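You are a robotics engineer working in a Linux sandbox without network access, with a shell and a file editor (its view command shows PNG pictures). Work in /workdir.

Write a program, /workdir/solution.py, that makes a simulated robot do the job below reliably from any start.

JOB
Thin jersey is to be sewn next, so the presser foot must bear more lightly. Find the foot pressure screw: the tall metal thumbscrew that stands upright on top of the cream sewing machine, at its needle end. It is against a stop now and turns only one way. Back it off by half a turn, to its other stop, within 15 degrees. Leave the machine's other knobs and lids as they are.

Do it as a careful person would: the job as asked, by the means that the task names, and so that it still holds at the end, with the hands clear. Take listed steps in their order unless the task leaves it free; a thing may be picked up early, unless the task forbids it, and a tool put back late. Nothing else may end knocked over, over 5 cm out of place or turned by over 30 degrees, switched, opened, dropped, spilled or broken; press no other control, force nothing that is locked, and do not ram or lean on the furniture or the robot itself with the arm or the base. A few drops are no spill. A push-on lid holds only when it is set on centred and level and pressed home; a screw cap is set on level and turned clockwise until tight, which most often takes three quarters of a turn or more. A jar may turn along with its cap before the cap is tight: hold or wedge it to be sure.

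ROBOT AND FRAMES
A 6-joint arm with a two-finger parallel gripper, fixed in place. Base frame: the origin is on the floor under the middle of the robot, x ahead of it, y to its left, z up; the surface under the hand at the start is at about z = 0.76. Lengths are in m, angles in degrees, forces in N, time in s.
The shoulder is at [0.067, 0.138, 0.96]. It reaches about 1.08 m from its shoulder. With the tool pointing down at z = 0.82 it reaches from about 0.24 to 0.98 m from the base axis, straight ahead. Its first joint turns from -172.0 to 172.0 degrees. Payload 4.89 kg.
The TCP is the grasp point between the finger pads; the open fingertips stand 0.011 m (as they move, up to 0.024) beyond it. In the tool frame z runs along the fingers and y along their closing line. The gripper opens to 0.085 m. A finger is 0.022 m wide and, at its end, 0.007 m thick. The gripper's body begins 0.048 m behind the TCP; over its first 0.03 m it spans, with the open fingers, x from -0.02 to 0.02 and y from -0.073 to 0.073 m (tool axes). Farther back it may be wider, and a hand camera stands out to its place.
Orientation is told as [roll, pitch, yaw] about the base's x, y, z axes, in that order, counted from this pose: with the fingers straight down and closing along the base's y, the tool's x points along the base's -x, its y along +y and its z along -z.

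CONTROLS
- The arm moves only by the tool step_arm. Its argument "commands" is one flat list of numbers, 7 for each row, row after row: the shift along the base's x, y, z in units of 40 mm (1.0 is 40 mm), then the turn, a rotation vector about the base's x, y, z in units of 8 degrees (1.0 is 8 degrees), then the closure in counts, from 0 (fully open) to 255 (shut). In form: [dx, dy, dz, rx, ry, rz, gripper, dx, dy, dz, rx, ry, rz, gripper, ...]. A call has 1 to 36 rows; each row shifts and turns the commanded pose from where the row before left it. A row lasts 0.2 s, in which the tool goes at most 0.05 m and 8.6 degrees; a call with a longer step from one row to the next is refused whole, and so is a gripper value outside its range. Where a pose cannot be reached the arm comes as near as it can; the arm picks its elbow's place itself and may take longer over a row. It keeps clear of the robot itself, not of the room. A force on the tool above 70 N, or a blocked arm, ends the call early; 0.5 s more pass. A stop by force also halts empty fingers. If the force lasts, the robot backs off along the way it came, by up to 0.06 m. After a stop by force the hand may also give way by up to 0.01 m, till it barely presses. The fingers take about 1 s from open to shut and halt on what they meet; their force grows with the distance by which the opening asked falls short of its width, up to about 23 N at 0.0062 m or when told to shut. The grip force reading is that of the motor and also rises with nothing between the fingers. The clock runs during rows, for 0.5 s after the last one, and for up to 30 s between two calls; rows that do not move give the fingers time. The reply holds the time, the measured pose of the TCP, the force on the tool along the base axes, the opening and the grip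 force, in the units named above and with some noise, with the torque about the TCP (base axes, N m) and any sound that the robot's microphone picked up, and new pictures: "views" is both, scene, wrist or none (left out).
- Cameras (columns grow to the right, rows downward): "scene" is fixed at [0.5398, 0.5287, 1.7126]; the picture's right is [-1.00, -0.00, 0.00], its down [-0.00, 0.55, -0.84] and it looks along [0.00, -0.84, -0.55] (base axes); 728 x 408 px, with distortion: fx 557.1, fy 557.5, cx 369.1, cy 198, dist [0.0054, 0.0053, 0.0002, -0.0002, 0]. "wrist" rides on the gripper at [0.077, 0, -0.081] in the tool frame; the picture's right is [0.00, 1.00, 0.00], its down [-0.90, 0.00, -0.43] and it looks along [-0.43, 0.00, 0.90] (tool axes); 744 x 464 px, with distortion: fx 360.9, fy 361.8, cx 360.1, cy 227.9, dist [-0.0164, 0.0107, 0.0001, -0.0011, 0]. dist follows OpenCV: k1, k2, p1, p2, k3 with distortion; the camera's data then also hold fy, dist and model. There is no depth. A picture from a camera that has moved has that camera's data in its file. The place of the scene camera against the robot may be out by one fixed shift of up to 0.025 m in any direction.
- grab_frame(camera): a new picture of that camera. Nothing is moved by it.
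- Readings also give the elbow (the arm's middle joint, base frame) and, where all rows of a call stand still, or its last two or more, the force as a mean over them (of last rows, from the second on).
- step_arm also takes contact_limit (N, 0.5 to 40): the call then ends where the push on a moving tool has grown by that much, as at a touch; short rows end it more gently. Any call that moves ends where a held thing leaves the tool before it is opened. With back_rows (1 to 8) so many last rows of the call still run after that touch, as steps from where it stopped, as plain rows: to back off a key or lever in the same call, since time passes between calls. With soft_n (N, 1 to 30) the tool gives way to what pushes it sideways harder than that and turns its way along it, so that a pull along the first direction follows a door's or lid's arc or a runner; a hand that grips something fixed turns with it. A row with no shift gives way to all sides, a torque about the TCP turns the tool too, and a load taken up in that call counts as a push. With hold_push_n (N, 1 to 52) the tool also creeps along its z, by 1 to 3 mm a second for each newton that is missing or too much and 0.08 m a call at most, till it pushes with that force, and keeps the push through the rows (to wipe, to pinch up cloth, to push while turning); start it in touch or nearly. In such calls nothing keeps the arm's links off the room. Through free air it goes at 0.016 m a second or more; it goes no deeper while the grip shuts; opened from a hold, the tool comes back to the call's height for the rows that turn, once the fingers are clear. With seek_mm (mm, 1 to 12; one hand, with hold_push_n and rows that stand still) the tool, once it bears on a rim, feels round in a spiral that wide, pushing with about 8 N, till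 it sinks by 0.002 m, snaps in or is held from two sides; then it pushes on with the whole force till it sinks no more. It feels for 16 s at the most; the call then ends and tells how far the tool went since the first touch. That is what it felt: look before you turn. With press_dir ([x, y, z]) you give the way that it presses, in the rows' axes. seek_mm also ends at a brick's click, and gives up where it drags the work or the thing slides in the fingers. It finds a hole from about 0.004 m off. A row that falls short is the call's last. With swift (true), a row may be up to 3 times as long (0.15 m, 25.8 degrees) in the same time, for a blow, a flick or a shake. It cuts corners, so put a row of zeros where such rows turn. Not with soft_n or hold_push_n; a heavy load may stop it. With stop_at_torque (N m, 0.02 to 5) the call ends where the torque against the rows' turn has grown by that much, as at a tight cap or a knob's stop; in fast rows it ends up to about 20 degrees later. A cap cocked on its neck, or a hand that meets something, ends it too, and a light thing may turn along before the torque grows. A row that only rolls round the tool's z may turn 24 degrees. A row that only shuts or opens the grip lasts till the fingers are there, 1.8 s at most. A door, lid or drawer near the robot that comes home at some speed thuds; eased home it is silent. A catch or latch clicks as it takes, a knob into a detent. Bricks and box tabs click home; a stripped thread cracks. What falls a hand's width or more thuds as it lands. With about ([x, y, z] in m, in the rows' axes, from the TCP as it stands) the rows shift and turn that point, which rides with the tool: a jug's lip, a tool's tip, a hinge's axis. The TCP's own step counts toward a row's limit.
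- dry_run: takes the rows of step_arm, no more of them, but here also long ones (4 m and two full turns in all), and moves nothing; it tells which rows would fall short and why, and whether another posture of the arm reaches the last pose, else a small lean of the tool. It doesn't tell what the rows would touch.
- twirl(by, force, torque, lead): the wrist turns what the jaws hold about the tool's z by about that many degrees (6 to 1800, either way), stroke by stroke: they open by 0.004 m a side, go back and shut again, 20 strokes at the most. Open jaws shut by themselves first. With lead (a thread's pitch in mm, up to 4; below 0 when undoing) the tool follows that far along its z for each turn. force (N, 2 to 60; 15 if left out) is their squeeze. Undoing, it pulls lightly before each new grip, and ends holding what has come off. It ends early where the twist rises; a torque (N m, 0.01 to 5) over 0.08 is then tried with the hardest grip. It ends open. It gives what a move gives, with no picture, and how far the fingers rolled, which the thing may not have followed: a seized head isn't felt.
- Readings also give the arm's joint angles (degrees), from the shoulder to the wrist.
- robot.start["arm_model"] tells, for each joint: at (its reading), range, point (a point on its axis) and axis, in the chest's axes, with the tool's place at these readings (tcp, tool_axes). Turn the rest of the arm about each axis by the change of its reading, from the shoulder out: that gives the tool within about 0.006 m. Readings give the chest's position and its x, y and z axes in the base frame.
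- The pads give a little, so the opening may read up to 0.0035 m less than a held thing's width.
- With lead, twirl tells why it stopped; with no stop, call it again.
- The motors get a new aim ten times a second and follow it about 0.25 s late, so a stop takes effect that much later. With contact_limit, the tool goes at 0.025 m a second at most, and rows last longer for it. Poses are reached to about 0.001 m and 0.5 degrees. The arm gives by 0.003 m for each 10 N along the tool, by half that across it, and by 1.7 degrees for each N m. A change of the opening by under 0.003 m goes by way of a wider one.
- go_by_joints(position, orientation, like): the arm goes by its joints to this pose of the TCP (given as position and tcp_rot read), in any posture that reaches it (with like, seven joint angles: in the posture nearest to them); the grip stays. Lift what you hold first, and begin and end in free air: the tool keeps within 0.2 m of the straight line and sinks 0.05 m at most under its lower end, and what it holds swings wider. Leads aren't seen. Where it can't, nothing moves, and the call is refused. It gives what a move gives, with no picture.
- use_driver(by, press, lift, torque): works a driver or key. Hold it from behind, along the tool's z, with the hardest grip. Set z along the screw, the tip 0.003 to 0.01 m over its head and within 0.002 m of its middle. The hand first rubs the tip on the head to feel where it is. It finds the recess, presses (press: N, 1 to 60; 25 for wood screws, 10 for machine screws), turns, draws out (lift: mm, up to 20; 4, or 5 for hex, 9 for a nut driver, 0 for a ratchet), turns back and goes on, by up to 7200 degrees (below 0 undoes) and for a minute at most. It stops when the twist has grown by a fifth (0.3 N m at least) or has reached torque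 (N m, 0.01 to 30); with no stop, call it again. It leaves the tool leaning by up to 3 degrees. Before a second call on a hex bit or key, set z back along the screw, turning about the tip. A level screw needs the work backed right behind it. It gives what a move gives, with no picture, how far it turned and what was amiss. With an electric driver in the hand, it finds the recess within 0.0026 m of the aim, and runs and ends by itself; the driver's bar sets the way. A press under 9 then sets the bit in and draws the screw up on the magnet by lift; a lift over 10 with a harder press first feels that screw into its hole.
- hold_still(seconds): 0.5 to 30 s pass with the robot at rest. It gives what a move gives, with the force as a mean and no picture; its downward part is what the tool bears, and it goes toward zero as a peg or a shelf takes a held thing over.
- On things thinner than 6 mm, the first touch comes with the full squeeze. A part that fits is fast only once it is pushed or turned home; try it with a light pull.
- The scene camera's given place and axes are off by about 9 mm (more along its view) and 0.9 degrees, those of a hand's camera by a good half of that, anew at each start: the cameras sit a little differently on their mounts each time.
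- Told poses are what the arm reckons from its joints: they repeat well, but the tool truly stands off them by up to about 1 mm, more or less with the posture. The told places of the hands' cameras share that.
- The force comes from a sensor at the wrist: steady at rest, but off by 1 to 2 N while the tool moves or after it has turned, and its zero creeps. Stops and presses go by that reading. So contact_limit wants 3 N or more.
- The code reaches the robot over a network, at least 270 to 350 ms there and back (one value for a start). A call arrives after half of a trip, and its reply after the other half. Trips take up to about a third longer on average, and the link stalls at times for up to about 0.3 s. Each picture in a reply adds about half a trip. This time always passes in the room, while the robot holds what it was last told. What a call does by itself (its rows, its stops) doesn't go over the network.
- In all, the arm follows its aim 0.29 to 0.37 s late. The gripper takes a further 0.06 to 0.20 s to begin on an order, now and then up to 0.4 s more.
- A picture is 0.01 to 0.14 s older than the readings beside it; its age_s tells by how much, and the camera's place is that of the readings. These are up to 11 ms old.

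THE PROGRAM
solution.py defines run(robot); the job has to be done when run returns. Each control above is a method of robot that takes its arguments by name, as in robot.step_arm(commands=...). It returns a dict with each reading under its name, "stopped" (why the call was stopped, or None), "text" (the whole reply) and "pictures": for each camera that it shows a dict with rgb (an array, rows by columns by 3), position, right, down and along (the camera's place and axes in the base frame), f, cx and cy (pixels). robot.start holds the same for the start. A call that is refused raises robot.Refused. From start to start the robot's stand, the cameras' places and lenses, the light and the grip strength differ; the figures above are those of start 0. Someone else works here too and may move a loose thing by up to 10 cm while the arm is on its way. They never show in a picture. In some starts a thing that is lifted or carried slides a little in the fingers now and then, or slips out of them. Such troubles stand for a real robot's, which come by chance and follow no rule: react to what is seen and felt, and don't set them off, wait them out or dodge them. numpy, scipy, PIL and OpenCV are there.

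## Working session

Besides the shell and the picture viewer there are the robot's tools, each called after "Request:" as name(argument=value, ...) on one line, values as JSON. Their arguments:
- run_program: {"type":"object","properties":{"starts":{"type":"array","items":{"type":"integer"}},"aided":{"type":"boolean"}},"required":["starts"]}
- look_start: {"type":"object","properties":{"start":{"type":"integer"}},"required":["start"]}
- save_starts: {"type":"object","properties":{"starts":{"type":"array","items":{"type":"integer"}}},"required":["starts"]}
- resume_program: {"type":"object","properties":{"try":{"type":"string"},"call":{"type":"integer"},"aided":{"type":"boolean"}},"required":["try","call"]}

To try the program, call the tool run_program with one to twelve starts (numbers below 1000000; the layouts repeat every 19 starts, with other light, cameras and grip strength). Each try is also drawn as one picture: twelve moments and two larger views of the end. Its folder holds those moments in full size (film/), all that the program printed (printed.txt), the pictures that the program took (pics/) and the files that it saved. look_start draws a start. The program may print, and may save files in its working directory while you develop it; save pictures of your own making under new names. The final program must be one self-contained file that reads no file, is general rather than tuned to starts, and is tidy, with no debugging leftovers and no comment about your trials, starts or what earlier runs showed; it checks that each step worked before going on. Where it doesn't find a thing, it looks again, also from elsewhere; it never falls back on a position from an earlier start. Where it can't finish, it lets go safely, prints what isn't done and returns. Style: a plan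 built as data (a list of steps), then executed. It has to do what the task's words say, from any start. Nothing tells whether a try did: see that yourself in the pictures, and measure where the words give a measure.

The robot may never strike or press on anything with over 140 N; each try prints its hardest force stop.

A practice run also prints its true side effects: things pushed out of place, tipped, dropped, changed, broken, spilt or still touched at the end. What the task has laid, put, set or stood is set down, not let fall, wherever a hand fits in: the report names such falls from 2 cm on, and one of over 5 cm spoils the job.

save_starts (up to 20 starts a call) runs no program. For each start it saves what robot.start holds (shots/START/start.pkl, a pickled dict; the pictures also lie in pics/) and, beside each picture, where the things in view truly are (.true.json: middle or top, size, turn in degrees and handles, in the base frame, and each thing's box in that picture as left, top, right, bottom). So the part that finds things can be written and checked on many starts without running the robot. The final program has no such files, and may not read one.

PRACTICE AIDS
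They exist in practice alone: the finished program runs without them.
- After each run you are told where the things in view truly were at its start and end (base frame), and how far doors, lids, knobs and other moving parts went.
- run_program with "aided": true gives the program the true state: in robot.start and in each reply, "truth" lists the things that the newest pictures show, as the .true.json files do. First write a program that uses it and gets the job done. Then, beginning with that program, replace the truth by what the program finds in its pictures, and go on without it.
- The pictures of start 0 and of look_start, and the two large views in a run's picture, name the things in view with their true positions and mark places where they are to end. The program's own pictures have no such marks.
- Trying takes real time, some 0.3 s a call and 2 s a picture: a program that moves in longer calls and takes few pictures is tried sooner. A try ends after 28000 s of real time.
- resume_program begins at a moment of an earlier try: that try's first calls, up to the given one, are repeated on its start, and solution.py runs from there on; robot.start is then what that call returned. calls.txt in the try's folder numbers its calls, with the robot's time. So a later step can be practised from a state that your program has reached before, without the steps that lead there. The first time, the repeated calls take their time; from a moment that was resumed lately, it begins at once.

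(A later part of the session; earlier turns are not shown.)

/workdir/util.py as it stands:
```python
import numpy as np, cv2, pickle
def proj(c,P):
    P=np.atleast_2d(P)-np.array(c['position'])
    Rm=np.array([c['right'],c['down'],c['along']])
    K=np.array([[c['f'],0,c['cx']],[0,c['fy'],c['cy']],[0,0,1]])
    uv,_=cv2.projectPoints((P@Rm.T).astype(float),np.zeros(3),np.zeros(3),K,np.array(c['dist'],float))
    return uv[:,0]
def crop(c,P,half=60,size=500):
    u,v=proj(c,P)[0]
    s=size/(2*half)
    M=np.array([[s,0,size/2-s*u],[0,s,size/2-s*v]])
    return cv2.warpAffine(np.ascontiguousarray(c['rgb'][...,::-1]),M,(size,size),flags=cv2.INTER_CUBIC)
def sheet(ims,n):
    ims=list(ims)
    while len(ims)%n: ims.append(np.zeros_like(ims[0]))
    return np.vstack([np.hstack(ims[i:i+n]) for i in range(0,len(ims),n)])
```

Request:
run_program(starts=[0,1,3,4,5,8,9,13,16,18], aided=true)

```text
start 0: the program ran to its end; ended at 36 s after 16 calls; force stops 0; side effects: none; picture: runs/007_start0/film.png
truly, at the start (base frame, m): foot pressure knob middle [0.752, -0.149, 1.074], turned to 0.0 degrees (shut 0.0, open 180.0)
truly, at the end (base frame, m): foot pressure knob middle [0.752, -0.149, 1.074], turned to 0.0 degrees (shut 0.0, open 180.0); oil filler lid middle [0.736, -0.285, 1.058], turned to -0.0 degrees (shut 0.0, open 110.0); thread cone middle [1.0, -0.147, 1.124], turned 20.0 degrees; thread cone middle [0.998, -0.106, 1.124], turned -27.0 degrees; thread cone middle [1.003, -0.193, 1.124], turned 67.0 degrees; thread cone middle [0.994, -0.047, 1.124], turned -74.0 degrees; slim thread cone middle [1.001, -0.234, 1.124], turned 114.0 degrees; presser foot lever middle [0.812, -0.13, 0.904], turned to -0.0 degrees (shut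 0.0, open 70.0); slim thread cone middle [0.989, -0.012, 1.124], turned -121.0 degrees; thread cone middle [1.01, -0.276, 1.124], turned 161.0 degrees; thread cone middle [0.992, 0.025, 1.124], turned -168.0 degrees; mini thread cone middle [1.003, -0.309, 1.105], turned -152.0 degrees; lamp lead middle [0.976, -0.105, 0.949]; slim thread cone middle [0.985, 0.062, 1.124], turned 145.0 degrees; left needle tension knob middle [0.658, -0.403, 1.031], turned to 90.0 degrees (shut 0.0, open 180.0); presser foot middle [0.747, -0.151, 0.854], slid to -0.0 (shut 0.0, open 0.008)
truly, parts that move: foot pressure knob turns from 0 (shut) to 180 (open) degrees: 0 at the start, 0 to 0 on the way, 0 at the end; oil filler lid turns from 0 (shut) to 110 (open) degrees: -0 at the start, -0 to -0 on the way, -0 at the end; left needle tension knob turns from 0 (shut) to 180 (open) degrees: 90 at the start, 90 to 90 on the way, 90 at the end; middle needle tension knob turns from 0 (shut) to 180 (open) degrees: 90 at the start, 90 to 90 on the way, 90 at the end; right needle tension knob turns from 0 (shut) to 180 (open) degrees: 90 at the start, 90 to 90 on the way, 90 at the end; handwheel turns from 0 (shut) to 360 (open) degrees: 0 at the start, 0 to 0 on the way, 0 at the end; spreader tension knob turns from 0 (shut) to 180 (open) degrees: 90 at the start, 90 to 90 on the way, 90 at the end; presser foot lever turns from 0 (shut) to 70 (open) degrees: -0 at the start, -0 to -0 on the way, -0 at the end
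1, 0.01]
finger_gap: 0.0851
grasp_force: 0.0
joint angles: [-21.3, 16.7, 0.0, 71.6, 104.9, 92.6, 8.4]
elbow: [0.1761, -0.0379, 1.367]
joints allow a turn about the tool's z of: [160.0, -180.0]
chest position: [0.0001, 0.0002, 0.9601]
chest axes: [[1.0, 0.0, 0.0], [0.0, 1.0, 0.0], [0.0, 0.0, 1.0]]
short C time: 26.7
position: [0.7323, -0.1171, 1.1735]
tcp_rot: [-0.2, -26.7, -60.1]
contact_force: [-0.8, 3.3, 0.2]
wrist_torque: [-0.4, -0.1, -0.06]
finger_gap: 0.0851
grasp_force: 0.0
joint angles: [-14.6, 16.2, 0.0, 75.5, 110.9, 108.8, 42.4]
elbow: [0.1761, -0.0229, 1.3679]
joints allow a turn about the tool's z of: [130.0, -210.0]
chest position: [0.0001, 0.0002, 0.9601]
chest axes: [[1.0, 0.0, 0.0], [0.0, 1.0, 0.0], [0.0, 0.0, 1.0]]
short C time: 29.0
position: [0.7429, -0.107, 1.171]
tcp_rot: [-0.1, -31.4, -89.8]
contact_force: [-2.3, 4.2, 0.3]
wrist_torque: [-0.47, -0.3, 0.16]
finger_gap: 0.0851
grasp_force: 0.1
joint angles: [-9.7, 25.0, 0.0, 61.8, 92.6, 120.9, 78.6]
elbow: [0.2381, -0.0231, 1.3449]
joints allow a turn about the tool's z of: [90.0, -250.0]
chest position: [0.0001, 0.0002, 0.9601]
chest axes: [[1.0, 0.0, 0.0], [0.0, 1.0, 0.0], [0.0, 0.0, 1.0]]
short C time: 30.9
position: [0.7426, -0.1423, 1.1673]
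tcp_rot: [-0.3, -11.6, -89.9]
contact_force: [-1.3, 4.0, 0.2]
wrist_torque: [-0.54, -0.21, 0.03]
finger_gap: 0.0851
grasp_force: 0.0
joint angles: [-19.0, 26.5, 0.0, 55.1, 85.1, 101.0, 70.6]
elbow: [0.2408, -0.0548, 1.3399]
joints allow a turn about the tool's z of: [100.0, -240.0]
chest position: [0.0001, 0.0002, 0.9601]
chest axes: [[1.0, -0.0001, 0.0], [0.0001, 1.0, 0.0], [0.0, 0.0, 1.0]]
short C time: 33.2
position: [0.7533, -0.1543, 1.1643]
tcp_rot: [-0.1, -1.6, -59.9]
contact_force: [-1.1, 3.1, 0.7]
wrist_torque: [-0.44, -0.19, 0.0]
finger_gap: 0.0851
grasp_force: 0.1
joint angles: [-23.1, 29.3, 0.0, 49.8, 80.4, 91.0, 36.8]
elbow: [0.254, -0.0751, 1.33]
joints allow a turn about the tool's z of: [130.0, -210.0]
chest position: [0.0001, 0.0002, 0.9601]
chest axes: [[1.0, 0.0, 0.0], [0.0, 1.0, 0.0], [0.0, 0.0, 1.0]]
short C time: 35.5
position: [0.7622, -0.1449, 1.1647]
tcp_rot: [-0.1, -1.6, -24.9]
contact_force: [-0.5, 0.8, 0.6]
wrist_torque: [-0.1, -0.11, 0.0]
finger_gap: 0.0851
grasp_force: 0.1
joint angles: [-22.3, 30.2, 0.0, 48.6, 80.3, 90.2, 2.6]
elbow: [0.26, -0.075, 1.327]
joints allow a turn about the tool's z of: [170.0, -170.0]
chest position: [0.0001, 0.0002, 0.9601]
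chest axes: [[1.0, 0.0, 0.0], [0.0, 1.0, 0.0], [0.0, 0.0, 1.0]]

start 1: the program ran to its end; ended at 34 s after 16 calls; force stops 0; side effects: none; picture: runs/007_start1/film.png
truly, at the start (base frame, m): foot pressure knob middle [0.752, -0.049, 1.074], turned to 0.0 degrees (shut 0.0, open 180.0); oil filler lid middle [0.736, -0.185, 1.058], turned to -0.0 degrees (shut 0.0, open 110.0)
truly, at the end (base frame, m): foot pressure knob middle [0.752, -0.049, 1.074], turned to 0.0 degrees (shut 0.0, open 180.0); oil filler lid middle [0.736, -0.185, 1.058], turned to -0.0 degrees (shut 0.0, open 110.0); thread cone middle [1.0, -0.047, 1.124], turned 20.0 degrees; thread cone middle [1.003, -0.093, 1.124], turned 67.0 degrees; thread cone middle [0.998, -0.006, 1.124], turned -27.0 degrees; slim thread cone middle [1.001, -0.134, 1.124], turned 114.0 degrees; thread cone middle [0.994, 0.053, 1.124], turned -74.0 degrees; thread cone middle [1.01, -0.176, 1.124], turned 161.0 degrees; slim thread cone middle [0.989, 0.088, 1.124], turned -121.0 degrees; mini thread cone middle [1.003, -0.209, 1.105], turned -152.0 degrees; left needle tension knob middle [0.658, -0.303, 1.031], turned to 90.0 degrees (shut 0.0, open 180.0); thread cone middle [0.992, 0.125, 1.124], turned -168.0 degrees; lamp lead middle [0.976, -0.005, 0.949]; thread cone middle [1.01, -0.243, 1.124], turned -105.0 degrees; lamp adapter middle [1.033, 0.05, 1.33], turned -90.0 degrees; thread cone middle [1.013, -0.283, 1.124], turned -58.0 degrees
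truly, parts that move: foot pressure knob turns from 0 (shut) to 180 (open) degrees: 0 at the start, 0 to 0 on the way, 0 at the end; oil filler lid turns from 0 (shut) to 110 (open) degrees: -0 at the start, -0 to -0 on the way, -0 at the end; left needle tension knob turns from 0 (shut) to 180 (open) degrees: 90 at the start, 90 to 90 on the way, 90 at the end; middle needle tension knob turns from 0 (shut) to 180 (open) degrees: 90 at the start, 90 to 90 on the way, 90 at the end; right needle tension knob turns from 0 (shut) to 180 (open) degrees: 90 at the start, 90 to 90 on the way, 90 at the end; handwheel turns from 0 (shut) to 360 (open) degrees: 0 at the start, 0 to 0 on the way, 0 at the end; spreader tension knob turns from 0 (shut) to 180 (open) degrees: 90 at the start, 90 to 90 on the way, 90 at the end; presser foot lever turns from 0 (shut) to 70 (open) degrees: -0 at the start, -0 to -0 on the way, -0 at the end

start 3: the program ran to its end; ended at 31 s after 16 calls; force stops 0; side effects: none; picture: runs/007_start3/film.png
truly, at the start (base frame, m): foot pressure knob middle [0.752, -0.149, 1.074], turned to 0.0 degrees (shut 0.0, open 180.0)
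truly, at the end (base frame, m): foot pressure knob middle [0.752, -0.149, 1.074], turned to 0.0 degrees (shut 0.0, open 180.0); left needle tension knob middle [0.658, -0.403, 1.031], turned to 90.0 degrees (shut 0.0, open 180.0); oil filler lid middle [0.736, -0.285, 1.058], turned to -0.0 degrees (shut 0.0, open 110.0); middle needle tension knob middle [0.658, -0.425, 0.979], turned to 90.0 degrees (shut 0.0, open 180.0); right needle tension knob middle [0.664, -0.445, 0.936], turned to 90.0 degrees (shut 0.0, open 180.0); spreader tension knob middle [0.663, -0.458, 0.889], turned to 90.0 degrees (shut 0.0, open 180.0)
truly, parts that move: foot pressure knob turns from 0 (shut) to 180 (open) degrees: 0 at the start, 0 to 0 on the way, 0 at the end; left needle tension knob turns from 0 (shut) to 180 (open) degrees: 90 at the start, 90 to 90 on the way, 90 at the end; oil filler lid turns from 0 (shut) to 110 (open) degrees: -0 at the start, -0 to -0 on the way, -0 at the end; middle needle tension knob turns from 0 (shut) to 180 (open) degrees: 90 at the start, 90 to 90 on the way, 90 at the end; right needle tension knob turns from 0 (shut) to 180 (open) degrees: 90 at the start, 90 to 90 on the way, 90 at the end; spreader tension knob turns from 0 (shut) to 180 (open) degrees: 90 at the start, 90 to 90 on the way, 90 at the end
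st_torque: [-0.06, 0.09, 0.02]
finger_gap: 0.0852
grasp_force: 0.1
joint angles: [-57.5, -4.4, 0.0, 77.9, 72.9, 90.7, -27.3]
elbow: [0.0478, 0.031, 1.3839]
joints allow a turn about the tool's z of: [200.0, -140.0]
chest position: [0.0001, 0.0001, 0.96]
chest axes: [[1.0, 0.0, 0.0], [0.0, 1.0, 0.0], [0.0, 0.0, 1.0]]
short C time: 22.4
position: [0.4013, -0.2851, 1.2491]
tcp_rot: [-0.2, -9.0, -60.0]
contact_force: [0.7, 0.1, 0.6]
wrist_torque: [-0.01, 0.12, -0.01]
finger_gap: 0.0852
grasp_force: 0.0
joint angles: [-57.0, -12.4, 0.0, 88.0, 84.6, 90.7, 3.0]
elbow: [0.016, 0.0799, 1.375]
joints allow a turn about the tool's z of: [170.0, -170.0]
chest position: [0.0001, 0.0001, 0.96]
chest axes: [[1.0, 0.0, 0.0], [0.0, 1.0, 0.0], [0.0, 0.0, 1.0]]
short C time: 24.7
position: [0.4124, -0.2749, 1.2471]
tcp_rot: [-0.2, -14.0, -90.0]
contact_force: [1.0, -0.3, 1.6]
wrist_torque: [0.07, 0.18, -0.03]
finger_gap: 0.0852
grasp_force: 0.0
joint angles: [-50.3, -12.0, 0.0, 89.1, 87.8, 99.1, 38.9]
elbow: [0.0089, 0.0719, 1.376]
joints allow a turn about the tool's z of: [130.0, -210.0]
chest position: [0.0001, 0.0001, 0.96]
chest axes: [[1.0, 0.0, 0.0], [0.0, 1.0, 0.0], [0.0, 0.0, 1.0]]
short C time: 26.5
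position: [0.4122, -0.3107, 1.2438]
tcp_rot: [0.0, 5.8, -90.0]
contact_force: [1.4, -0.6, 1.9]
wrist_torque: [0.02, 0.27, 0.05]
finger_gap: 0.0852
grasp_force: 0.1
joint angles: [-59.6, -1.1, 0.0, 75.1, 68.9, 87.1, 30.3]
elbow: [0.0621, 0.011, 1.385]
joints allow a turn about the tool's z of: [140.0, -200.0]
chest position: [0.0001, 0.0001, 0.96]
chest axes: [[1.0, -0.0001, 0.0], [0.0001, 1.0, 0.0], [0.0, 0.0, 1.0]]
short C time: 28.8
position: [0.4231, -0.3221, 1.2407]
tcp_rot: [-0.2, 15.9, -60.0]
contact_force: [0.9, -0.4, 1.4]
wrist_torque: [-0.05, 0.14, 0.07]
finger_gap: 0.0852
grasp_force: 0.0
joint angles: [-57.8, 8.5, 0.0, 63.6, 56.2, 89.6, 2.1]
elbow: [0.1001, -0.0499, 1.3801]
joints allow a turn about the tool's z of: [170.0, -170.0]
chest position: [0.0001, 0.0001, 0.96]
chest axes: [[1.0, 0.0, 0.0], [0.0, 1.0, 0.0], [0.0, 0.0, 1.0]]
short C time: 31.0
position: [0.4314, -0.313, 1.2407]
tcp_rot: [-0.1, 15.9, -25.1]
contact_force: [0.2, -0.1, 0.4]
wrist_torque: [-0.03, 0.04, 0.02]
finger_gap: 0.0852
grasp_force: 0.0
joint angles: [-52.4, 8.4, 0.0, 64.1, 58.4, 97.3, -26.4]
elbow: [0.1039, -0.045, 1.38]
joints allow a turn about the tool's z of: [200.0, -140.0]
chest position: [0.0001, 0.0001, 0.96]
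chest axes: [[1.0, 0.0, 0.0], [0.0, 1.0, 0.0], [0.0, 0.0, 1.0]]

start 4: the program ran to its end; ended at 35 s after 16 calls; force stops 0; side effects: none; picture: runs/007_start4/film.png
truly, at the start (base frame, m): foot pressure knob middle [0.752, -0.049, 1.074], turned to 0.0 degrees (shut 0.0, open 180.0)
truly, at the end (base frame, m): foot pressure knob middle [0.752, -0.049, 1.074], turned to 0.0 degrees (shut 0.0, open 180.0); oil filler lid middle [0.736, -0.185, 1.058], turned to -0.0 degrees (shut 0.0, open 110.0); thread cone middle [1.0, -0.047, 1.124], turned 20.0 degrees; thread cone middle [0.998, -0.006, 1.124], turned -27.0 degrees; thread cone middle [1.003, -0.093, 1.124], turned 67.0 degrees; slim thread cone middle [1.001, -0.135, 1.124], turned 114.0 degrees; thread cone middle [0.994, 0.053, 1.124], turned -74.0 degrees; thread cone middle [1.01, -0.176, 1.124], turned 161.0 degrees; slim thread cone middle [0.989, 0.088, 1.124], turned -121.0 degrees; mini thread cone middle [1.003, -0.209, 1.105], turned -152.0 degrees; left needle tension knob middle [0.658, -0.303, 1.031], turned to 90.0 degrees (shut 0.0, open 180.0); thread cone middle [0.993, 0.124, 1.124], turned -168.0 degrees; lamp lead middle [0.976, -0.005, 0.949]; thread cone middle [1.01, -0.243, 1.124], turned -105.0 degrees; thread cone middle [1.013, -0.283, 1.124], turned -58.0 degrees; middle needle tension knob middle [0.658, -0.325, 0.979], turned to 90.0 degrees (shut 0.0, open 180.0)
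truly, parts that move: foot pressure knob turns from 0 (shut) to 180 (open) degrees: 0 at the start, 0 to 0 on the way, 0 at the end; oil filler lid turns from 0 (shut) to 110 (open) degrees: -0 at the start, -0 to -0 on the way, -0 at the end; left needle tension knob turns from 0 (shut) to 180 (open) degrees: 90 at the start, 90 to 90 on the way, 90 at the end; middle needle tension knob turns from 0 (shut) to 180 (open) degrees: 90 at the start, 90 to 90 on the way, 90 at the end; right needle tension knob turns from 0 (shut) to 180 (open) degrees: 90 at the start, 90 to 90 on the way, 90 at the end; handwheel turns from 0 (shut) to 360 (open) degrees: 0 at the start, 0 to 0 on the way, 0 at the end; spreader tension knob turns from 0 (shut) to 180 (open) degrees: 90 at the start, 90 to 90 on the way, 90 at the end; looper tension knob turns from 0 (shut) to 180 (open) degrees: 90 at the start, 90 to 90 on the way, 90 at the end

start 5: the program ran to its end; ended at 38 s after 16 calls; force stops 0; side effects: none; picture: runs/007_start5/film.png
truly, at the start (base frame, m): foot pressure knob middle [0.752, -0.099, 1.074], turned to 0.0 degrees (shut 0.0, open 180.0)
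truly, at the end (base frame, m): foot pressure knob middle [0.752, -0.099, 1.074], turned to 0.0 degrees (shut 0.0, open 180.0); oil filler lid middle [0.736, -0.235, 1.058], turned to -0.0 degrees (shut 0.0, open 110.0); thread cone middle [1.0, -0.097, 1.124], turned 20.0 degrees; thread cone middle [0.998, -0.056, 1.124], turned -27.0 degrees; thread cone middle [1.003, -0.143, 1.124], turned 67.0 degrees; slim thread cone middle [1.001, -0.185, 1.124], turned 114.0 degrees; thread cone middle [0.994, 0.003, 1.124], turned -74.0 degrees; slim thread cone middle [0.989, 0.038, 1.124], turned -121.0 degrees; thread cone middle [1.01, -0.226, 1.124], turned 161.0 degrees; mini thread cone middle [1.003, -0.259, 1.105], turned -152.0 degrees; thread cone middle [0.993, 0.074, 1.124], turned -168.0 degrees; left needle tension knob middle [0.658, -0.353, 1.031], turned to 90.0 degrees (shut 0.0, open 180.0); lamp lead middle [0.976, -0.055, 0.949]; slim thread cone middle [0.985, 0.112, 1.124], turned 145.0 degrees; lamp adapter middle [1.033, 0.0, 1.33], turned -90.0 degrees; slim thread cone middle [0.981, 0.142, 1.124], turned 98.0 degrees
truly, parts that move: foot pressure knob turns from 0 (shut) to 180 (open) degrees: 0 at the start, 0 to 0 on the way, 0 at the end; oil filler lid turns from 0 (shut) to 110 (open) degrees: -0 at the start, -0 to -0 on the way, -0 at the end; left needle tension knob turns from 0 (shut) to 180 (open) degrees: 90 at the start, 90 to 90 on the way, 90 at the end; middle needle tension knob turns from 0 (shut) to 180 (open) degrees: 90 at the start, 90 to 90 on the way, 90 at the end; right needle tension knob turns from 0 (shut) to 180 (open) degrees: 90 at the start, 90 to 90 on the way, 90 at the end; handwheel turns from 0 (shut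) to 360 (open) degrees: 0 at the start, 0 to 0 on the way, 0 at the end; spreader tension knob turns from 0 (shut) to 180 (open) degrees: 90 at the start, 90 to 90 on the way, 90 at the end; presser foot slides from 0 (shut) to 8 (open) mm: -0 at the start, -0 to -0 on the way, -0 at the end
rque: [-0.1, 0.08, -0.04]
finger_gap: 0.0853
grasp_force: 0.0
joint angles: [-18.0, 16.8, 0.0, 71.4, 104.1, 93.4, 11.5]
elbow: [0.179, -0.0312, 1.3668]
joints allow a turn about the tool's z of: [160.0, -180.0]
chest position: [0.0, 0.0001, 0.9599]
chest axes: [[1.0, 0.0, 0.0], [0.0, 1.0, 0.0], [0.0, 0.0, 1.0]]
short C time: 27.9
position: [0.7353, -0.0799, 1.1712]
tcp_rot: [-0.2, -26.2, -59.9]
contact_force: [1.0, 0.3, -0.1]
wrist_torque: [-0.14, 0.14, -0.07]
finger_gap: 0.0853
grasp_force: 0.2
joint angles: [-11.2, 16.5, 0.0, 75.0, 109.4, 109.5, 45.5]
elbow: [0.1801, -0.0169, 1.3679]
joints allow a turn about the tool's z of: [130.0, -220.0]
chest position: [0.0, 0.0001, 0.9599]
chest axes: [[1.0, 0.0, 0.0], [0.0, 1.0, 0.0], [0.0, 0.0, 1.0]]
short C time: 30.4
position: [0.7463, -0.0694, 1.1691]
tcp_rot: [-0.2, -31.2, -90.0]
contact_force: [1.4, 0.2, 0.7]
wrist_torque: [-0.13, 0.2, -0.12]
finger_gap: 0.0853
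grasp_force: 0.0
joint angles: [-6.6, 25.9, 0.0, 60.2, 89.8, 121.0, 82.4]
elbow: [0.2449, -0.014, 1.3422]
joints allow a turn about the tool's z of: [90.0, -250.0]
chest position: [0.0, 0.0001, 0.9599]
chest axes: [[1.0, 0.0, 0.0], [0.0, 1.0, 0.0], [0.0, 0.0, 1.0]]
short C time: 32.4
position: [0.7463, -0.1047, 1.166]
tcp_rot: [0.0, -11.0, -90.0]
contact_force: [1.3, -0.2, 0.7]
wrist_torque: [-0.07, 0.21, -0.05]
finger_gap: 0.0853
grasp_force: 0.1
joint angles: [-16.1, 26.2, 0.0, 55.4, 84.8, 100.5, 73.6]
elbow: [0.242, -0.0449, 1.341]
joints allow a turn about the tool's z of: [100.0, -240.0]
chest position: [0.0, 0.0001, 0.9599]
chest axes: [[1.0, -0.0001, 0.0], [0.0001, 1.0, 0.0], [0.0, 0.0, 1.0]]
short C time: 34.8
position: [0.7568, -0.117, 1.1627]
tcp_rot: [-0.1, -1.1, -60.1]
contact_force: [1.0, -0.6, 0.1]
wrist_torque: [0.02, 0.17, 0.0]
finger_gap: 0.0853
grasp_force: 0.1
joint angles: [-20.2, 28.9, 0.0, 50.6, 80.3, 90.8, 39.9]
elbow: [0.2552, -0.0639, 1.3322]
joints allow a turn about the tool's z of: [130.0, -210.0]
chest position: [0.0, 0.0001, 0.9599]
chest axes: [[1.0, 0.0, 0.0], [0.0, 1.0, 0.0], [0.0, 0.0, 1.0]]
short C time: 37.3
position: [0.7662, -0.1072, 1.1631]
tcp_rot: [-0.2, -1.1, -24.8]
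contact_force: [0.2, -0.6, 0.0]
wrist_torque: [0.04, 0.04, -0.02]
finger_gap: 0.0853
grasp_force: 0.0
joint angles: [-19.4, 29.9, 0.0, 49.0, 80.1, 90.3, 5.4]
elbow: [0.262, -0.0641, 1.328]
joints allow a turn about the tool's z of: [170.0, -180.0]
chest position: [0.0, 0.0001, 0.9599]
chest axes: [[1.0, 0.0, 0.0], [0.0, 1.0, 0.0], [0.0, 0.0, 1.0]]

start 8: the program ran to its end; ended at 38 s after 16 calls; force stops 0; side effects: none; picture: runs/007_start8/film.png
truly, at the start (base frame, m): foot pressure knob middle [0.752, -0.099, 1.074], turned to 0.0 degrees (shut 0.0, open 180.0); oil filler lid middle [0.736, -0.235, 1.058], turned to -0.0 degrees (shut 0.0, open 110.0); left needle tension knob middle [0.658, -0.353, 1.031], turned to 90.0 degrees (shut 0.0, open 180.0)
truly, at the end (base frame, m): foot pressure knob middle [0.752, -0.099, 1.074], turned to 0.0 degrees (shut 0.0, open 180.0); oil filler lid middle [0.736, -0.235, 1.058], turned to -0.0 degrees (shut 0.0, open 110.0); thread cone middle [1.0, -0.097, 1.124], turned 20.0 degrees; thread cone middle [0.998, -0.056, 1.124], turned -27.0 degrees; thread cone middle [1.003, -0.143, 1.124], turned 67.0 degrees; slim thread cone middle [1.001, -0.185, 1.124], turned 114.0 degrees; thread cone middle [0.994, 0.003, 1.124], turned -74.0 degrees; presser foot lever middle [0.812, -0.08, 0.904], turned to -0.0 degrees (shut 0.0, open 70.0); slim thread cone middle [0.989, 0.038, 1.124], turned -121.0 degrees; thread cone middle [1.01, -0.226, 1.124], turned 161.0 degrees; thread cone middle [0.993, 0.074, 1.124], turned -168.0 degrees; mini thread cone middle [1.003, -0.259, 1.105], turned -152.0 degrees; lamp lead middle [0.976, -0.055, 0.949]; left needle tension knob middle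 [0.658, -0.353, 1.031], turned to 90.0 degrees (shut 0.0, open 180.0); slim thread cone middle [0.985, 0.112, 1.124], turned 145.0 degrees; thread cone middle [1.01, -0.293, 1.124], turned -105.0 degrees
truly, parts that move: foot pressure knob turns from 0 (shut) to 180 (open) degrees: 0 at the start, 0 to 0 on the way, 0 at the end; oil filler lid turns from 0 (shut) to 110 (open) degrees: -0 at the start, -0 to -0 on the way, -0 at the end; left needle tension knob turns from 0 (shut) to 180 (open) degrees: 90 at the start, 90 to 90 on the way, 90 at the end; middle needle tension knob turns from 0 (shut) to 180 (open) degrees: 90 at the start, 90 to 90 on the way, 90 at the end; right needle tension knob turns from 0 (shut) to 180 (open) degrees: 90 at the start, 90 to 90 on the way, 90 at the end; handwheel turns from 0 (shut) to 360 (open) degrees: 0 at the start, 0 to 0 on the way, 0 at the end; spreader tension knob turns from 0 (shut) to 180 (open) degrees: 90 at the start, 90 to 90 on the way, 90 at the end; looper tension knob turns from 0 (shut) to 180 (open) degrees: 90 at the start, 90 to 90 on the way, 90 at the end

start 9: the program ran to its end; ended at 37 s after 16 calls; force stops 0; side effects: none; picture: runs/007_start9/film.png
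truly, at the start (base frame, m): foot pressure knob middle [0.752, -0.149, 1.074], turned to 0.0 degrees (shut 0.0, open 180.0)
truly, at the end (base frame, m): foot pressure knob middle [0.752, -0.149, 1.074], turned to 0.0 degrees (shut 0.0, open 180.0); oil filler lid middle [0.736, -0.285, 1.058], turned to -0.0 degrees (shut 0.0, open 110.0); thread cone middle [1.0, -0.147, 1.124], turned 20.0 degrees; thread cone middle [0.998, -0.106, 1.124], turned -27.0 degrees; thread cone middle [0.994, -0.047, 1.124], turned -74.0 degrees; slim thread cone middle [1.001, -0.235, 1.124], turned 114.0 degrees; slim thread cone middle [0.989, -0.012, 1.124], turned -121.0 degrees; thread cone middle [1.01, -0.276, 1.124], turned 161.0 degrees; thread cone middle [0.993, 0.024, 1.124], turned -168.0 degrees; lamp lead middle [0.976, -0.105, 0.949]; slim thread cone middle [0.985, 0.062, 1.124], turned 145.0 degrees; slim thread cone middle [0.981, 0.092, 1.124], turned 98.0 degrees; middle needle tension knob middle [0.658, -0.425, 0.979], turned to 90.0 degrees (shut 0.0, open 180.0); phone middle [0.655, -0.224, 0.818], turned 90.0 degrees; extension cord middle [0.972, 0.116, 0.976]; right needle tension knob middle [0.664, -0.445, 0.936], turned to 90.0 degrees (shut 0.0, open 180.0)
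truly, parts that move: foot pressure knob turns from 0 (shut) to 180 (open) degrees: 0 at the start, 0 to 0 on the way, 0 at the end; oil filler lid turns from 0 (shut) to 110 (open) degrees: -0 at the start, -0 to -0 on the way, -0 at the end; left needle tension knob turns from 0 (shut) to 180 (open) degrees: 90 at the start, 90 to 90 on the way, 90 at the end; middle needle tension knob turns from 0 (shut) to 180 (open) degrees: 90 at the start, 90 to 90 on the way, 90 at the end; right needle tension knob turns from 0 (shut) to 180 (open) degrees: 90 at the start, 90 to 90 on the way, 90 at the end; handwheel turns from 0 (shut) to 360 (open) degrees: 0 at the start, 0 to 0 on the way, 0 at the end; spreader tension knob turns from 0 (shut) to 180 (open) degrees: 90 at the start, 90 to 90 on the way, 90 at the end; presser foot lever turns from 0 (shut) to 70 (open) degrees: -0 at the start, -0 to -0 on the way, -0 at the end
23, -0.38, 0.07]
finger_gap: 0.0851
grasp_force: 0.1
joint angles: [-21.4, 17.2, 0.0, 71.0, 104.1, 92.5, 8.4]
elbow: [0.1798, -0.039, 1.366]
joints allow a turn about the tool's z of: [160.0, -180.0]
chest position: [-0.0002, -0.0, 0.96]
chest axes: [[1.0, 0.0, 0.0], [0.0, 1.0, 0.0], [0.0, 0.0, 1.0]]
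short C time: 27.5
position: [0.7323, -0.1177, 1.1705]
tcp_rot: [-0.2, -25.9, -59.8]
contact_force: [-5.1, -3.7, 0.1]
wrist_torque: [0.5, -0.64, 0.33]
finger_gap: 0.0851
grasp_force: 0.1
joint angles: [-14.9, 16.3, 0.0, 75.4, 110.6, 108.1, 42.0]
elbow: [0.1771, -0.0241, 1.368]
joints allow a turn about the tool's z of: [130.0, -210.0]
chest position: [-0.0002, -0.0, 0.96]
chest axes: [[1.0, 0.0, 0.0], [0.0, 1.0, 0.0], [0.0, 0.0, 1.0]]
short C time: 29.8
position: [0.7441, -0.1072, 1.1684]
tcp_rot: [0.0, -30.7, -89.9]
contact_force: [-5.5, -4.9, -0.8]
wrist_torque: [0.56, -0.67, 0.34]
finger_gap: 0.0851
grasp_force: 0.1
joint angles: [-9.9, 25.1, 0.0, 61.8, 92.7, 120.2, 78.5]
elbow: [0.2391, -0.024, 1.345]
joints allow a turn about the tool's z of: [90.0, -250.0]
chest position: [-0.0002, -0.0, 0.96]
chest axes: [[1.0, 0.0, 0.0], [0.0, 1.0, 0.0], [0.0, 0.0, 1.0]]
short C time: 31.9
position: [0.7441, -0.1435, 1.1644]
tcp_rot: [0.0, -11.1, -89.9]
contact_force: [-4.1, -3.9, -0.8]
wrist_torque: [0.59, -0.58, 0.06]
finger_gap: 0.0851
grasp_force: 0.0
joint angles: [-19.2, 26.5, 0.0, 55.4, 85.6, 100.4, 70.3]
elbow: [0.2409, -0.0561, 1.3401]
joints allow a turn about the tool's z of: [100.0, -240.0]
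chest position: [-0.0002, -0.0, 0.96]
chest axes: [[1.0, -0.0001, 0.0], [0.0001, 1.0, 0.0], [0.0, 0.0, 1.0]]
short C time: 34.2
position: [0.7542, -0.1547, 1.1617]
tcp_rot: [-0.1, -1.1, -59.9]
contact_force: [-3.1, -2.2, -0.3]
wrist_torque: [0.37, -0.44, -0.03]
finger_gap: 0.0851
grasp_force: 0.1
joint angles: [-23.2, 29.7, 0.0, 49.4, 80.0, 90.7, 36.7]
elbow: [0.2571, -0.0771, 1.329]
joints allow a turn about the tool's z of: [130.0, -210.0]
chest position: [-0.0002, -0.0, 0.96]
chest axes: [[1.0, 0.0, 0.0], [0.0, 1.0, 0.0], [0.0, 0.0, 1.0]]
short C time: 36.5
position: [0.7626, -0.1453, 1.1615]
tcp_rot: [-0.1, -1.1, -25.0]
contact_force: [-1.3, -0.7, 0.1]
wrist_torque: [0.13, -0.22, -0.01]
finger_gap: 0.0851
grasp_force: 0.2
joint angles: [-22.4, 30.5, 0.0, 48.4, 80.0, 90.2, 2.6]
elbow: [0.262, -0.0761, 1.3261]
joints allow a turn about the tool's z of: [170.0, -170.0]
chest position: [-0.0002, -0.0, 0.96]
chest axes: [[1.0, 0.0, 0.0], [0.0, 1.0, 0.0], [0.0, 0.0, 1.0]]

start 13: the program ran to its end; ended at 37 s after 16 calls; force stops 0; side effects: none; picture: runs/007_start13/film.png
truly, at the start (base frame, m): foot pressure knob middle [0.752, -0.049, 1.074], turned to 0.0 degrees (shut 0.0, open 180.0)
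truly, at the end (base frame, m): foot pressure knob middle [0.752, -0.049, 1.074], turned to 0.0 degrees (shut 0.0, open 180.0); oil filler lid middle [0.736, -0.185, 1.058], turned to -0.0 degrees (shut 0.0, open 110.0); thread cone middle [1.0, -0.047, 1.124], turned 20.0 degrees; thread cone middle [0.998, -0.006, 1.124], turned -27.0 degrees; thread cone middle [1.003, -0.093, 1.124], turned 67.0 degrees; slim thread cone middle [1.001, -0.134, 1.124], turned 114.0 degrees; thread cone middle [0.994, 0.053, 1.124], turned -74.0 degrees; slim thread cone middle [0.989, 0.088, 1.124], turned -121.0 degrees; presser foot lever middle [0.812, -0.03, 0.904], turned to -0.0 degrees (shut 0.0, open 70.0); thread cone middle [1.01, -0.176, 1.124], turned 161.0 degrees; mini thread cone middle [1.003, -0.209, 1.105], turned -152.0 degrees; thread cone middle [0.992, 0.125, 1.124], turned -168.0 degrees; lamp lead middle [0.976, -0.005, 0.949]; thread cone middle [1.01, -0.243, 1.124], turned -105.0 degrees; left needle tension knob middle [0.658, -0.303, 1.031], turned to 90.0 degrees (shut 0.0, open 180.0); presser foot middle [0.747, -0.051, 0.854], slid to -0.0 (shut 0.0, open 0.008)
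truly, parts that move: foot pressure knob turns from 0 (shut) to 180 (open) degrees: 0 at the start, 0 to 0 on the way, 0 at the end; oil filler lid turns from 0 (shut) to 110 (open) degrees: -0 at the start, -0 to -0 on the way, -0 at the end; left needle tension knob turns from 0 (shut) to 180 (open) degrees: 90 at the start, 90 to 90 on the way, 90 at the end; middle needle tension knob turns from 0 (shut) to 180 (open) degrees: 90 at the start, 90 to 90 on the way, 90 at the end; right needle tension knob turns from 0 (shut) to 180 (open) degrees: 90 at the start, 90 to 90 on the way, 90 at the end; handwheel turns from 0 (shut) to 360 (open) degrees: 0 at the start, 0 to 0 on the way, 0 at the end; spreader tension knob turns from 0 (shut) to 180 (open) degrees: 90 at the start, 90 to 90 on the way, 90 at the end; presser foot lever turns from 0 (shut) to 70 (open) degrees: -0 at the start, -0 to -0 on the way, -0 at the end

start 16: the program ran to its end; ended at 36 s after 16 calls; force stops 0; side effects: none; picture: runs/007_start16/film.png
truly, at the start (base frame, m): foot pressure knob middle [0.752, -0.099, 1.074], turned to 0.0 degrees (shut 0.0, open 180.0)
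truly, at the end (base frame, m): foot pressure knob middle [0.752, -0.099, 1.074], turned to 0.0 degrees (shut 0.0, open 180.0); oil filler lid middle [0.736, -0.235, 1.058], turned to -0.0 degrees (shut 0.0, open 110.0); thread cone middle [1.0, -0.097, 1.124], turned 20.0 degrees; thread cone middle [0.998, -0.056, 1.124], turned -27.0 degrees; thread cone middle [1.003, -0.143, 1.124], turned 67.0 degrees; thread cone middle [0.994, 0.003, 1.124], turned -74.0 degrees; presser foot lever middle [0.812, -0.08, 0.904], turned to -0.0 degrees (shut 0.0, open 70.0); slim thread cone middle [0.989, 0.038, 1.124], turned -121.0 degrees; thread cone middle [0.993, 0.074, 1.124], turned -168.0 degrees; left needle tension knob middle [0.658, -0.353, 1.031], turned to 90.0 degrees (shut 0.0, open 180.0); lamp lead middle [0.976, -0.055, 0.949]; slim thread cone middle [0.985, 0.112, 1.124], turned 145.0 degrees; slim thread cone middle [0.981, 0.142, 1.124], turned 98.0 degrees; middle needle tension knob middle [0.658, -0.375, 0.979], turned to 90.0 degrees (shut 0.0, open 180.0); phone middle [0.655, -0.174, 0.818], turned 90.0 degrees; right needle tension knob middle [0.664, -0.395, 0.936], turned to 90.0 degrees (shut 0.0, open 180.0)
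truly, parts that move: foot pressure knob turns from 0 (shut) to 180 (open) degrees: 0 at the start, 0 to 0 on the way, 0 at the end; oil filler lid turns from 0 (shut) to 110 (open) degrees: -0 at the start, -0 to -0 on the way, -0 at the end; left needle tension knob turns from 0 (shut) to 180 (open) degrees: 90 at the start, 90 to 90 on the way, 90 at the end; middle needle tension knob turns from 0 (shut) to 180 (open) degrees: 90 at the start, 90 to 90 on the way, 90 at the end; right needle tension knob turns from 0 (shut) to 180 (open) degrees: 90 at the start, 90 to 90 on the way, 90 at the end; handwheel turns from 0 (shut) to 360 (open) degrees: 0 at the start, 0 to 0 on the way, 0 at the end; spreader tension knob turns from 0 (shut) to 180 (open) degrees: 90 at the start, 90 to 90 on the way, 90 at the end; presser foot lever turns from 0 (shut) to 70 (open) degrees: -0 at the start, -0 to -0 on the way, -0 at the end
5, 0.7]
wrist_torque: [-0.02, 0.14, -0.04]
finger_gap: 0.0853
grasp_force: 0.1
joint angles: [-17.6, 16.0, 0.0, 71.9, 103.3, 93.5, 11.9]
elbow: [0.174, -0.029, 1.3691]
joints allow a turn about the tool's z of: [160.0, -180.0]
chest position: [0.0001, 0.0, 0.96]
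chest axes: [[1.0, 0.0, 0.0], [0.0, 1.0, 0.0], [0.0, 0.0, 1.0]]
short C time: 27.4
position: [0.7281, -0.0732, 1.1741]
tcp_rot: [-0.2, -26.2, -59.9]
contact_force: [2.0, -0.3, 1.6]
wrist_torque: [0.16, 0.26, -0.09]
finger_gap: 0.0853
grasp_force: 0.0
joint angles: [-10.7, 15.5, 0.0, 75.7, 108.9, 109.7, 46.1]
elbow: [0.1729, -0.0141, 1.37]
joints allow a turn about the tool's z of: [130.0, -220.0]
chest position: [0.0001, 0.0, 0.96]
chest axes: [[1.0, 0.0, 0.0], [0.0, 1.0, 0.0], [0.0, 0.0, 1.0]]
short C time: 29.7
position: [0.7392, -0.0629, 1.1724]
tcp_rot: [0.0, -31.0, -89.8]
contact_force: [2.3, -1.4, 1.5]
wrist_torque: [0.27, 0.23, -0.18]
finger_gap: 0.0853
grasp_force: 0.1
joint angles: [-6.1, 24.7, 0.0, 61.3, 89.7, 120.8, 82.6]
elbow: [0.2368, -0.0121, 1.346]
joints allow a turn about the tool's z of: [90.0, -250.0]
chest position: [0.0001, 0.0, 0.96]
chest axes: [[1.0, 0.0, 0.0], [0.0, 1.0, 0.0], [0.0, 0.0, 1.0]]
short C time: 31.6
position: [0.7394, -0.0984, 1.1691]
tcp_rot: [-0.2, -11.0, -89.9]
contact_force: [3.0, 0.5, 2.4]
wrist_torque: [0.02, 0.37, -0.07]
finger_gap: 0.0853
grasp_force: 0.1
joint angles: [-15.7, 25.2, 0.0, 56.3, 84.4, 100.6, 73.9]
elbow: [0.2359, -0.0419, 1.3439]
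joints allow a turn about the tool's z of: [100.0, -250.0]
chest position: [0.0001, 0.0, 0.96]
chest axes: [[1.0, -0.0001, 0.0], [0.0001, 1.0, 0.0], [0.0, 0.0, 1.0]]
short C time: 33.9
position: [0.75, -0.1107, 1.1661]
tcp_rot: [0.0, -0.9, -59.9]
contact_force: [1.4, 1.3, 1.9]
wrist_torque: [-0.17, 0.17, -0.01]
finger_gap: 0.0853
grasp_force: 0.0
joint angles: [-19.9, 27.8, 0.0, 51.8, 80.2, 90.6, 40.0]
elbow: [0.249, -0.061, 1.3359]
joints allow a turn about the tool's z of: [130.0, -210.0]
chest position: [0.0001, 0.0, 0.96]
chest axes: [[1.0, 0.0, 0.0], [0.0, 1.0, 0.0], [0.0, 0.0, 1.0]]
short C time: 36.2
position: [0.7581, -0.1004, 1.1655]
tcp_rot: [-0.1, -0.9, -25.1]
contact_force: [0.6, -0.3, 1.2]
wrist_torque: [0.04, 0.04, -0.02]
finger_gap: 0.0853
grasp_force: 0.1
joint angles: [-19.1, 28.7, 0.0, 50.6, 80.1, 90.2, 6.1]
elbow: [0.255, -0.06, 1.3329]
joints allow a turn about the tool's z of: [170.0, -180.0]
chest position: [0.0001, 0.0, 0.96]
chest axes: [[1.0, 0.0, 0.0], [0.0, 1.0, 0.0], [0.0, 0.0, 1.0]]

start 18: the program ran to its end; ended at 36 s after 16 calls; force stops 0; side effects: none; picture: runs/007_start18/film.png
truly, at the start (base frame, m): foot pressure knob middle [0.752, -0.099, 1.074], turned to 0.0 degrees (shut 0.0, open 180.0)
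truly, at the end (base frame, m): foot pressure knob middle [0.752, -0.099, 1.074], turned to 0.0 degrees (shut 0.0, open 180.0); oil filler lid middle [0.736, -0.235, 1.058], turned to -0.0 degrees (shut 0.0, open 110.0); thread cone middle [1.0, -0.097, 1.124], turned 20.0 degrees; thread cone middle [0.998, -0.056, 1.124], turned -27.0 degrees; thread cone middle [1.003, -0.143, 1.124], turned 67.0 degrees; slim thread cone middle [1.001, -0.185, 1.124], turned 114.0 degrees; thread cone middle [0.994, 0.003, 1.124], turned -74.0 degrees; presser foot lever middle [0.812, -0.08, 0.904], turned to -0.0 degrees (shut 0.0, open 70.0); slim thread cone middle [0.989, 0.038, 1.124], turned -121.0 degrees; thread cone middle [0.993, 0.074, 1.124], turned -168.0 degrees; left needle tension knob middle [0.658, -0.353, 1.031], turned to 90.0 degrees (shut 0.0, open 180.0); lamp lead middle [0.976, -0.055, 0.949]; slim thread cone middle [0.985, 0.112, 1.124], turned 145.0 degrees; slim thread cone middle [0.981, 0.142, 1.124], turned 98.0 degrees; middle needle tension knob middle [0.658, -0.375, 0.979], turned to 90.0 degrees (shut 0.0, open 180.0); phone middle [0.655, -0.174, 0.818], turned 90.0 degrees
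truly, parts that move: foot pressure knob turns from 0 (shut) to 180 (open) degrees: 0 at the start, 0 to 0 on the way, 0 at the end; oil filler lid turns from 0 (shut) to 110 (open) degrees: -0 at the start, -0 to -0 on the way, -0 at the end; left needle tension knob turns from 0 (shut) to 180 (open) degrees: 90 at the start, 90 to 90 on the way, 90 at the end; middle needle tension knob turns from 0 (shut) to 180 (open) degrees: 90 at the start, 90 to 90 on the way, 90 at the end; right needle tension knob turns from 0 (shut) to 180 (open) degrees: 90 at the start, 90 to 90 on the way, 90 at the end; handwheel turns from 0 (shut) to 360 (open) degrees: 0 at the start, 0 to 0 on the way, 0 at the end; spreader tension knob turns from 0 (shut) to 180 (open) degrees: 90 at the start, 90 to 90 on the way, 90 at the end; presser foot lever turns from 0 (shut) to 70 (open) degrees: -0 at the start, -0 to -0 on the way, -0 at the end
.7]
wrist_torque: [-0.05, 0.12, 0.01]
finger_gap: 0.0851
grasp_force: 0.1
joint angles: [-17.5, 16.6, 0.0, 71.5, 103.7, 93.2, 11.9]
elbow: [0.178, -0.0301, 1.367]
joints allow a turn about the tool's z of: [160.0, -180.0]
chest position: [0.0, 0.0002, 0.96]
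chest axes: [[1.0, 0.0, 0.0], [0.0, 1.0, 0.0], [0.0, 0.0, 1.0]]
short C time: 26.5
position: [0.7345, -0.0726, 1.1717]
tcp_rot: [-0.2, -25.9, -59.9]
contact_force: [0.4, -0.3, 3.2]
wrist_torque: [0.13, 0.07, 0.03]
finger_gap: 0.0851
grasp_force: 0.1
joint angles: [-10.6, 16.5, 0.0, 74.7, 108.6, 109.5, 46.3]
elbow: [0.18, -0.015, 1.3669]
joints allow a turn about the tool's z of: [120.0, -220.0]
chest position: [0.0, 0.0002, 0.96]
chest axes: [[1.0, 0.0, 0.0], [0.0, 1.0, 0.0], [0.0, 0.0, 1.0]]
short C time: 28.8
position: [0.7449, -0.0622, 1.1701]
tcp_rot: [0.0, -30.6, -90.2]
contact_force: [-0.2, -0.2, 4.6]
wrist_torque: [0.2, -0.12, 0.06]
finger_gap: 0.0851
grasp_force: 0.0
joint angles: [-6.1, 25.7, 0.0, 60.0, 89.2, 120.4, 83.1]
elbow: [0.2438, -0.0131, 1.3431]
joints allow a turn about the tool's z of: [90.0, -250.0]
chest position: [0.0, 0.0002, 0.96]
chest axes: [[1.0, 0.0, 0.0], [0.0, 1.0, 0.0], [0.0, 0.0, 1.0]]
short C time: 30.7
position: [0.745, -0.0982, 1.1666]
tcp_rot: [-0.1, -10.7, -90.0]
contact_force: [-1.1, 0.3, 4.7]
wrist_torque: [-0.04, -0.26, -0.01]
finger_gap: 0.0851
grasp_force: 0.1
joint angles: [-15.7, 26.1, 0.0, 55.5, 84.3, 100.3, 74.1]
elbow: [0.2422, -0.044, 1.342]
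joints allow a turn about the tool's z of: [100.0, -250.0]
chest position: [0.0, 0.0002, 0.96]
chest axes: [[1.0, -0.0001, 0.0], [0.0001, 1.0, 0.0], [0.0, 0.0, 1.0]]
short C time: 33.0
position: [0.7558, -0.1094, 1.1632]
tcp_rot: [-0.1, -0.7, -59.9]
contact_force: [-0.8, 0.2, 3.2]
wrist_torque: [-0.1, -0.2, -0.03]
finger_gap: 0.0851
grasp_force: 0.1
joint angles: [-19.7, 28.7, 0.0, 50.7, 79.9, 90.5, 40.1]
elbow: [0.255, -0.062, 1.3332]
joints allow a turn about the tool's z of: [130.0, -210.0]
chest position: [0.0, 0.0002, 0.96]
chest axes: [[1.0, 0.0, 0.0], [0.0, 1.0, 0.0], [0.0, 0.0, 1.0]]
short C time: 35.3
position: [0.7645, -0.1003, 1.1633]
tcp_rot: [0.0, -0.8, -25.1]
contact_force: [-0.3, 0.1, 1.7]
wrist_torque: [-0.06, -0.07, -0.02]
finger_gap: 0.0851
grasp_force: 0.1
joint angles: [-18.9, 29.8, 0.0, 49.2, 79.7, 90.1, 6.2]
elbow: [0.2619, -0.062, 1.3289]
joints allow a turn about the tool's z of: [170.0, -180.0]
chest position: [0.0, 0.0002, 0.96]
chest axes: [[1.0, 0.0, 0.0], [0.0, 1.0, 0.0], [0.0, 0.0, 1.0]]
```

```bash
cd /workdir; for s in 0 3 5 9 16 18; do echo == $s; grep -m1 "^short" runs/007_start$s/printed.txt; grep "out of reach" runs/007_start$s/printed.txt | cut -c1-220 | head -3; done; python -c "
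from util import *
ims=[]
for s in (1,5,9):
    d=pickle.load(open(f'runs/007_start{s}/data.pkl','rb'))
    ims+=[d['A'][3]['rgb'][...,::-1],d['B'][3]['rgb'][...,::-1]]
cv2.imwrite('view/a.jpg',sheet(ims,2))
"
```

```text
== 0
short B time: 12.1
out of reach, approached as far as the arm can: row 17 (row 17: joint 3 at its end (1 is at the shoulder); short by 0.02 m and 2.0 degrees)
== 3
short A time: 0.9
out of reach, approached as far as the arm can: row 1 (row 1: the arm would meet the robot's body; short by 0.025 m and 3.0 degrees)
out of reach, approached as far as the arm can: row 1 (row 1: the arm would meet the robot's body; short by 0.027 m and 0.0 degrees)
out of reach, approached as far as the arm can: row 8 (row 8: joint 3 at its end (1 is at the shoulder); short by 0.016 m and 1.0 degrees)
== 5
short B time: 12.8
out of reach, approached as far as the arm can: row 15 (row 15: joint 3 at its end (1 is at the shoulder); short by 0.011 m and 1.0 degrees)
== 9
short B time: 13.0
out of reach, approached as far as the arm can: row 16 (row 16: joint 3 at its end (1 is at the shoulder); short by 0.011 m and 1.0 degrees)
== 16
short B time: 12.8
out of reach, approached as far as the arm can: row 15 (row 15: joint 3 at its end (1 is at the shoulder); short by 0.011 m and 1.0 degrees)
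== 18
short B time: 11.9
out of reach, approached as far as the arm can: row 15 (row 15: joint 3 at its end (1 is at the shoulder); short by 0.008 m and 1.0 degrees)
```

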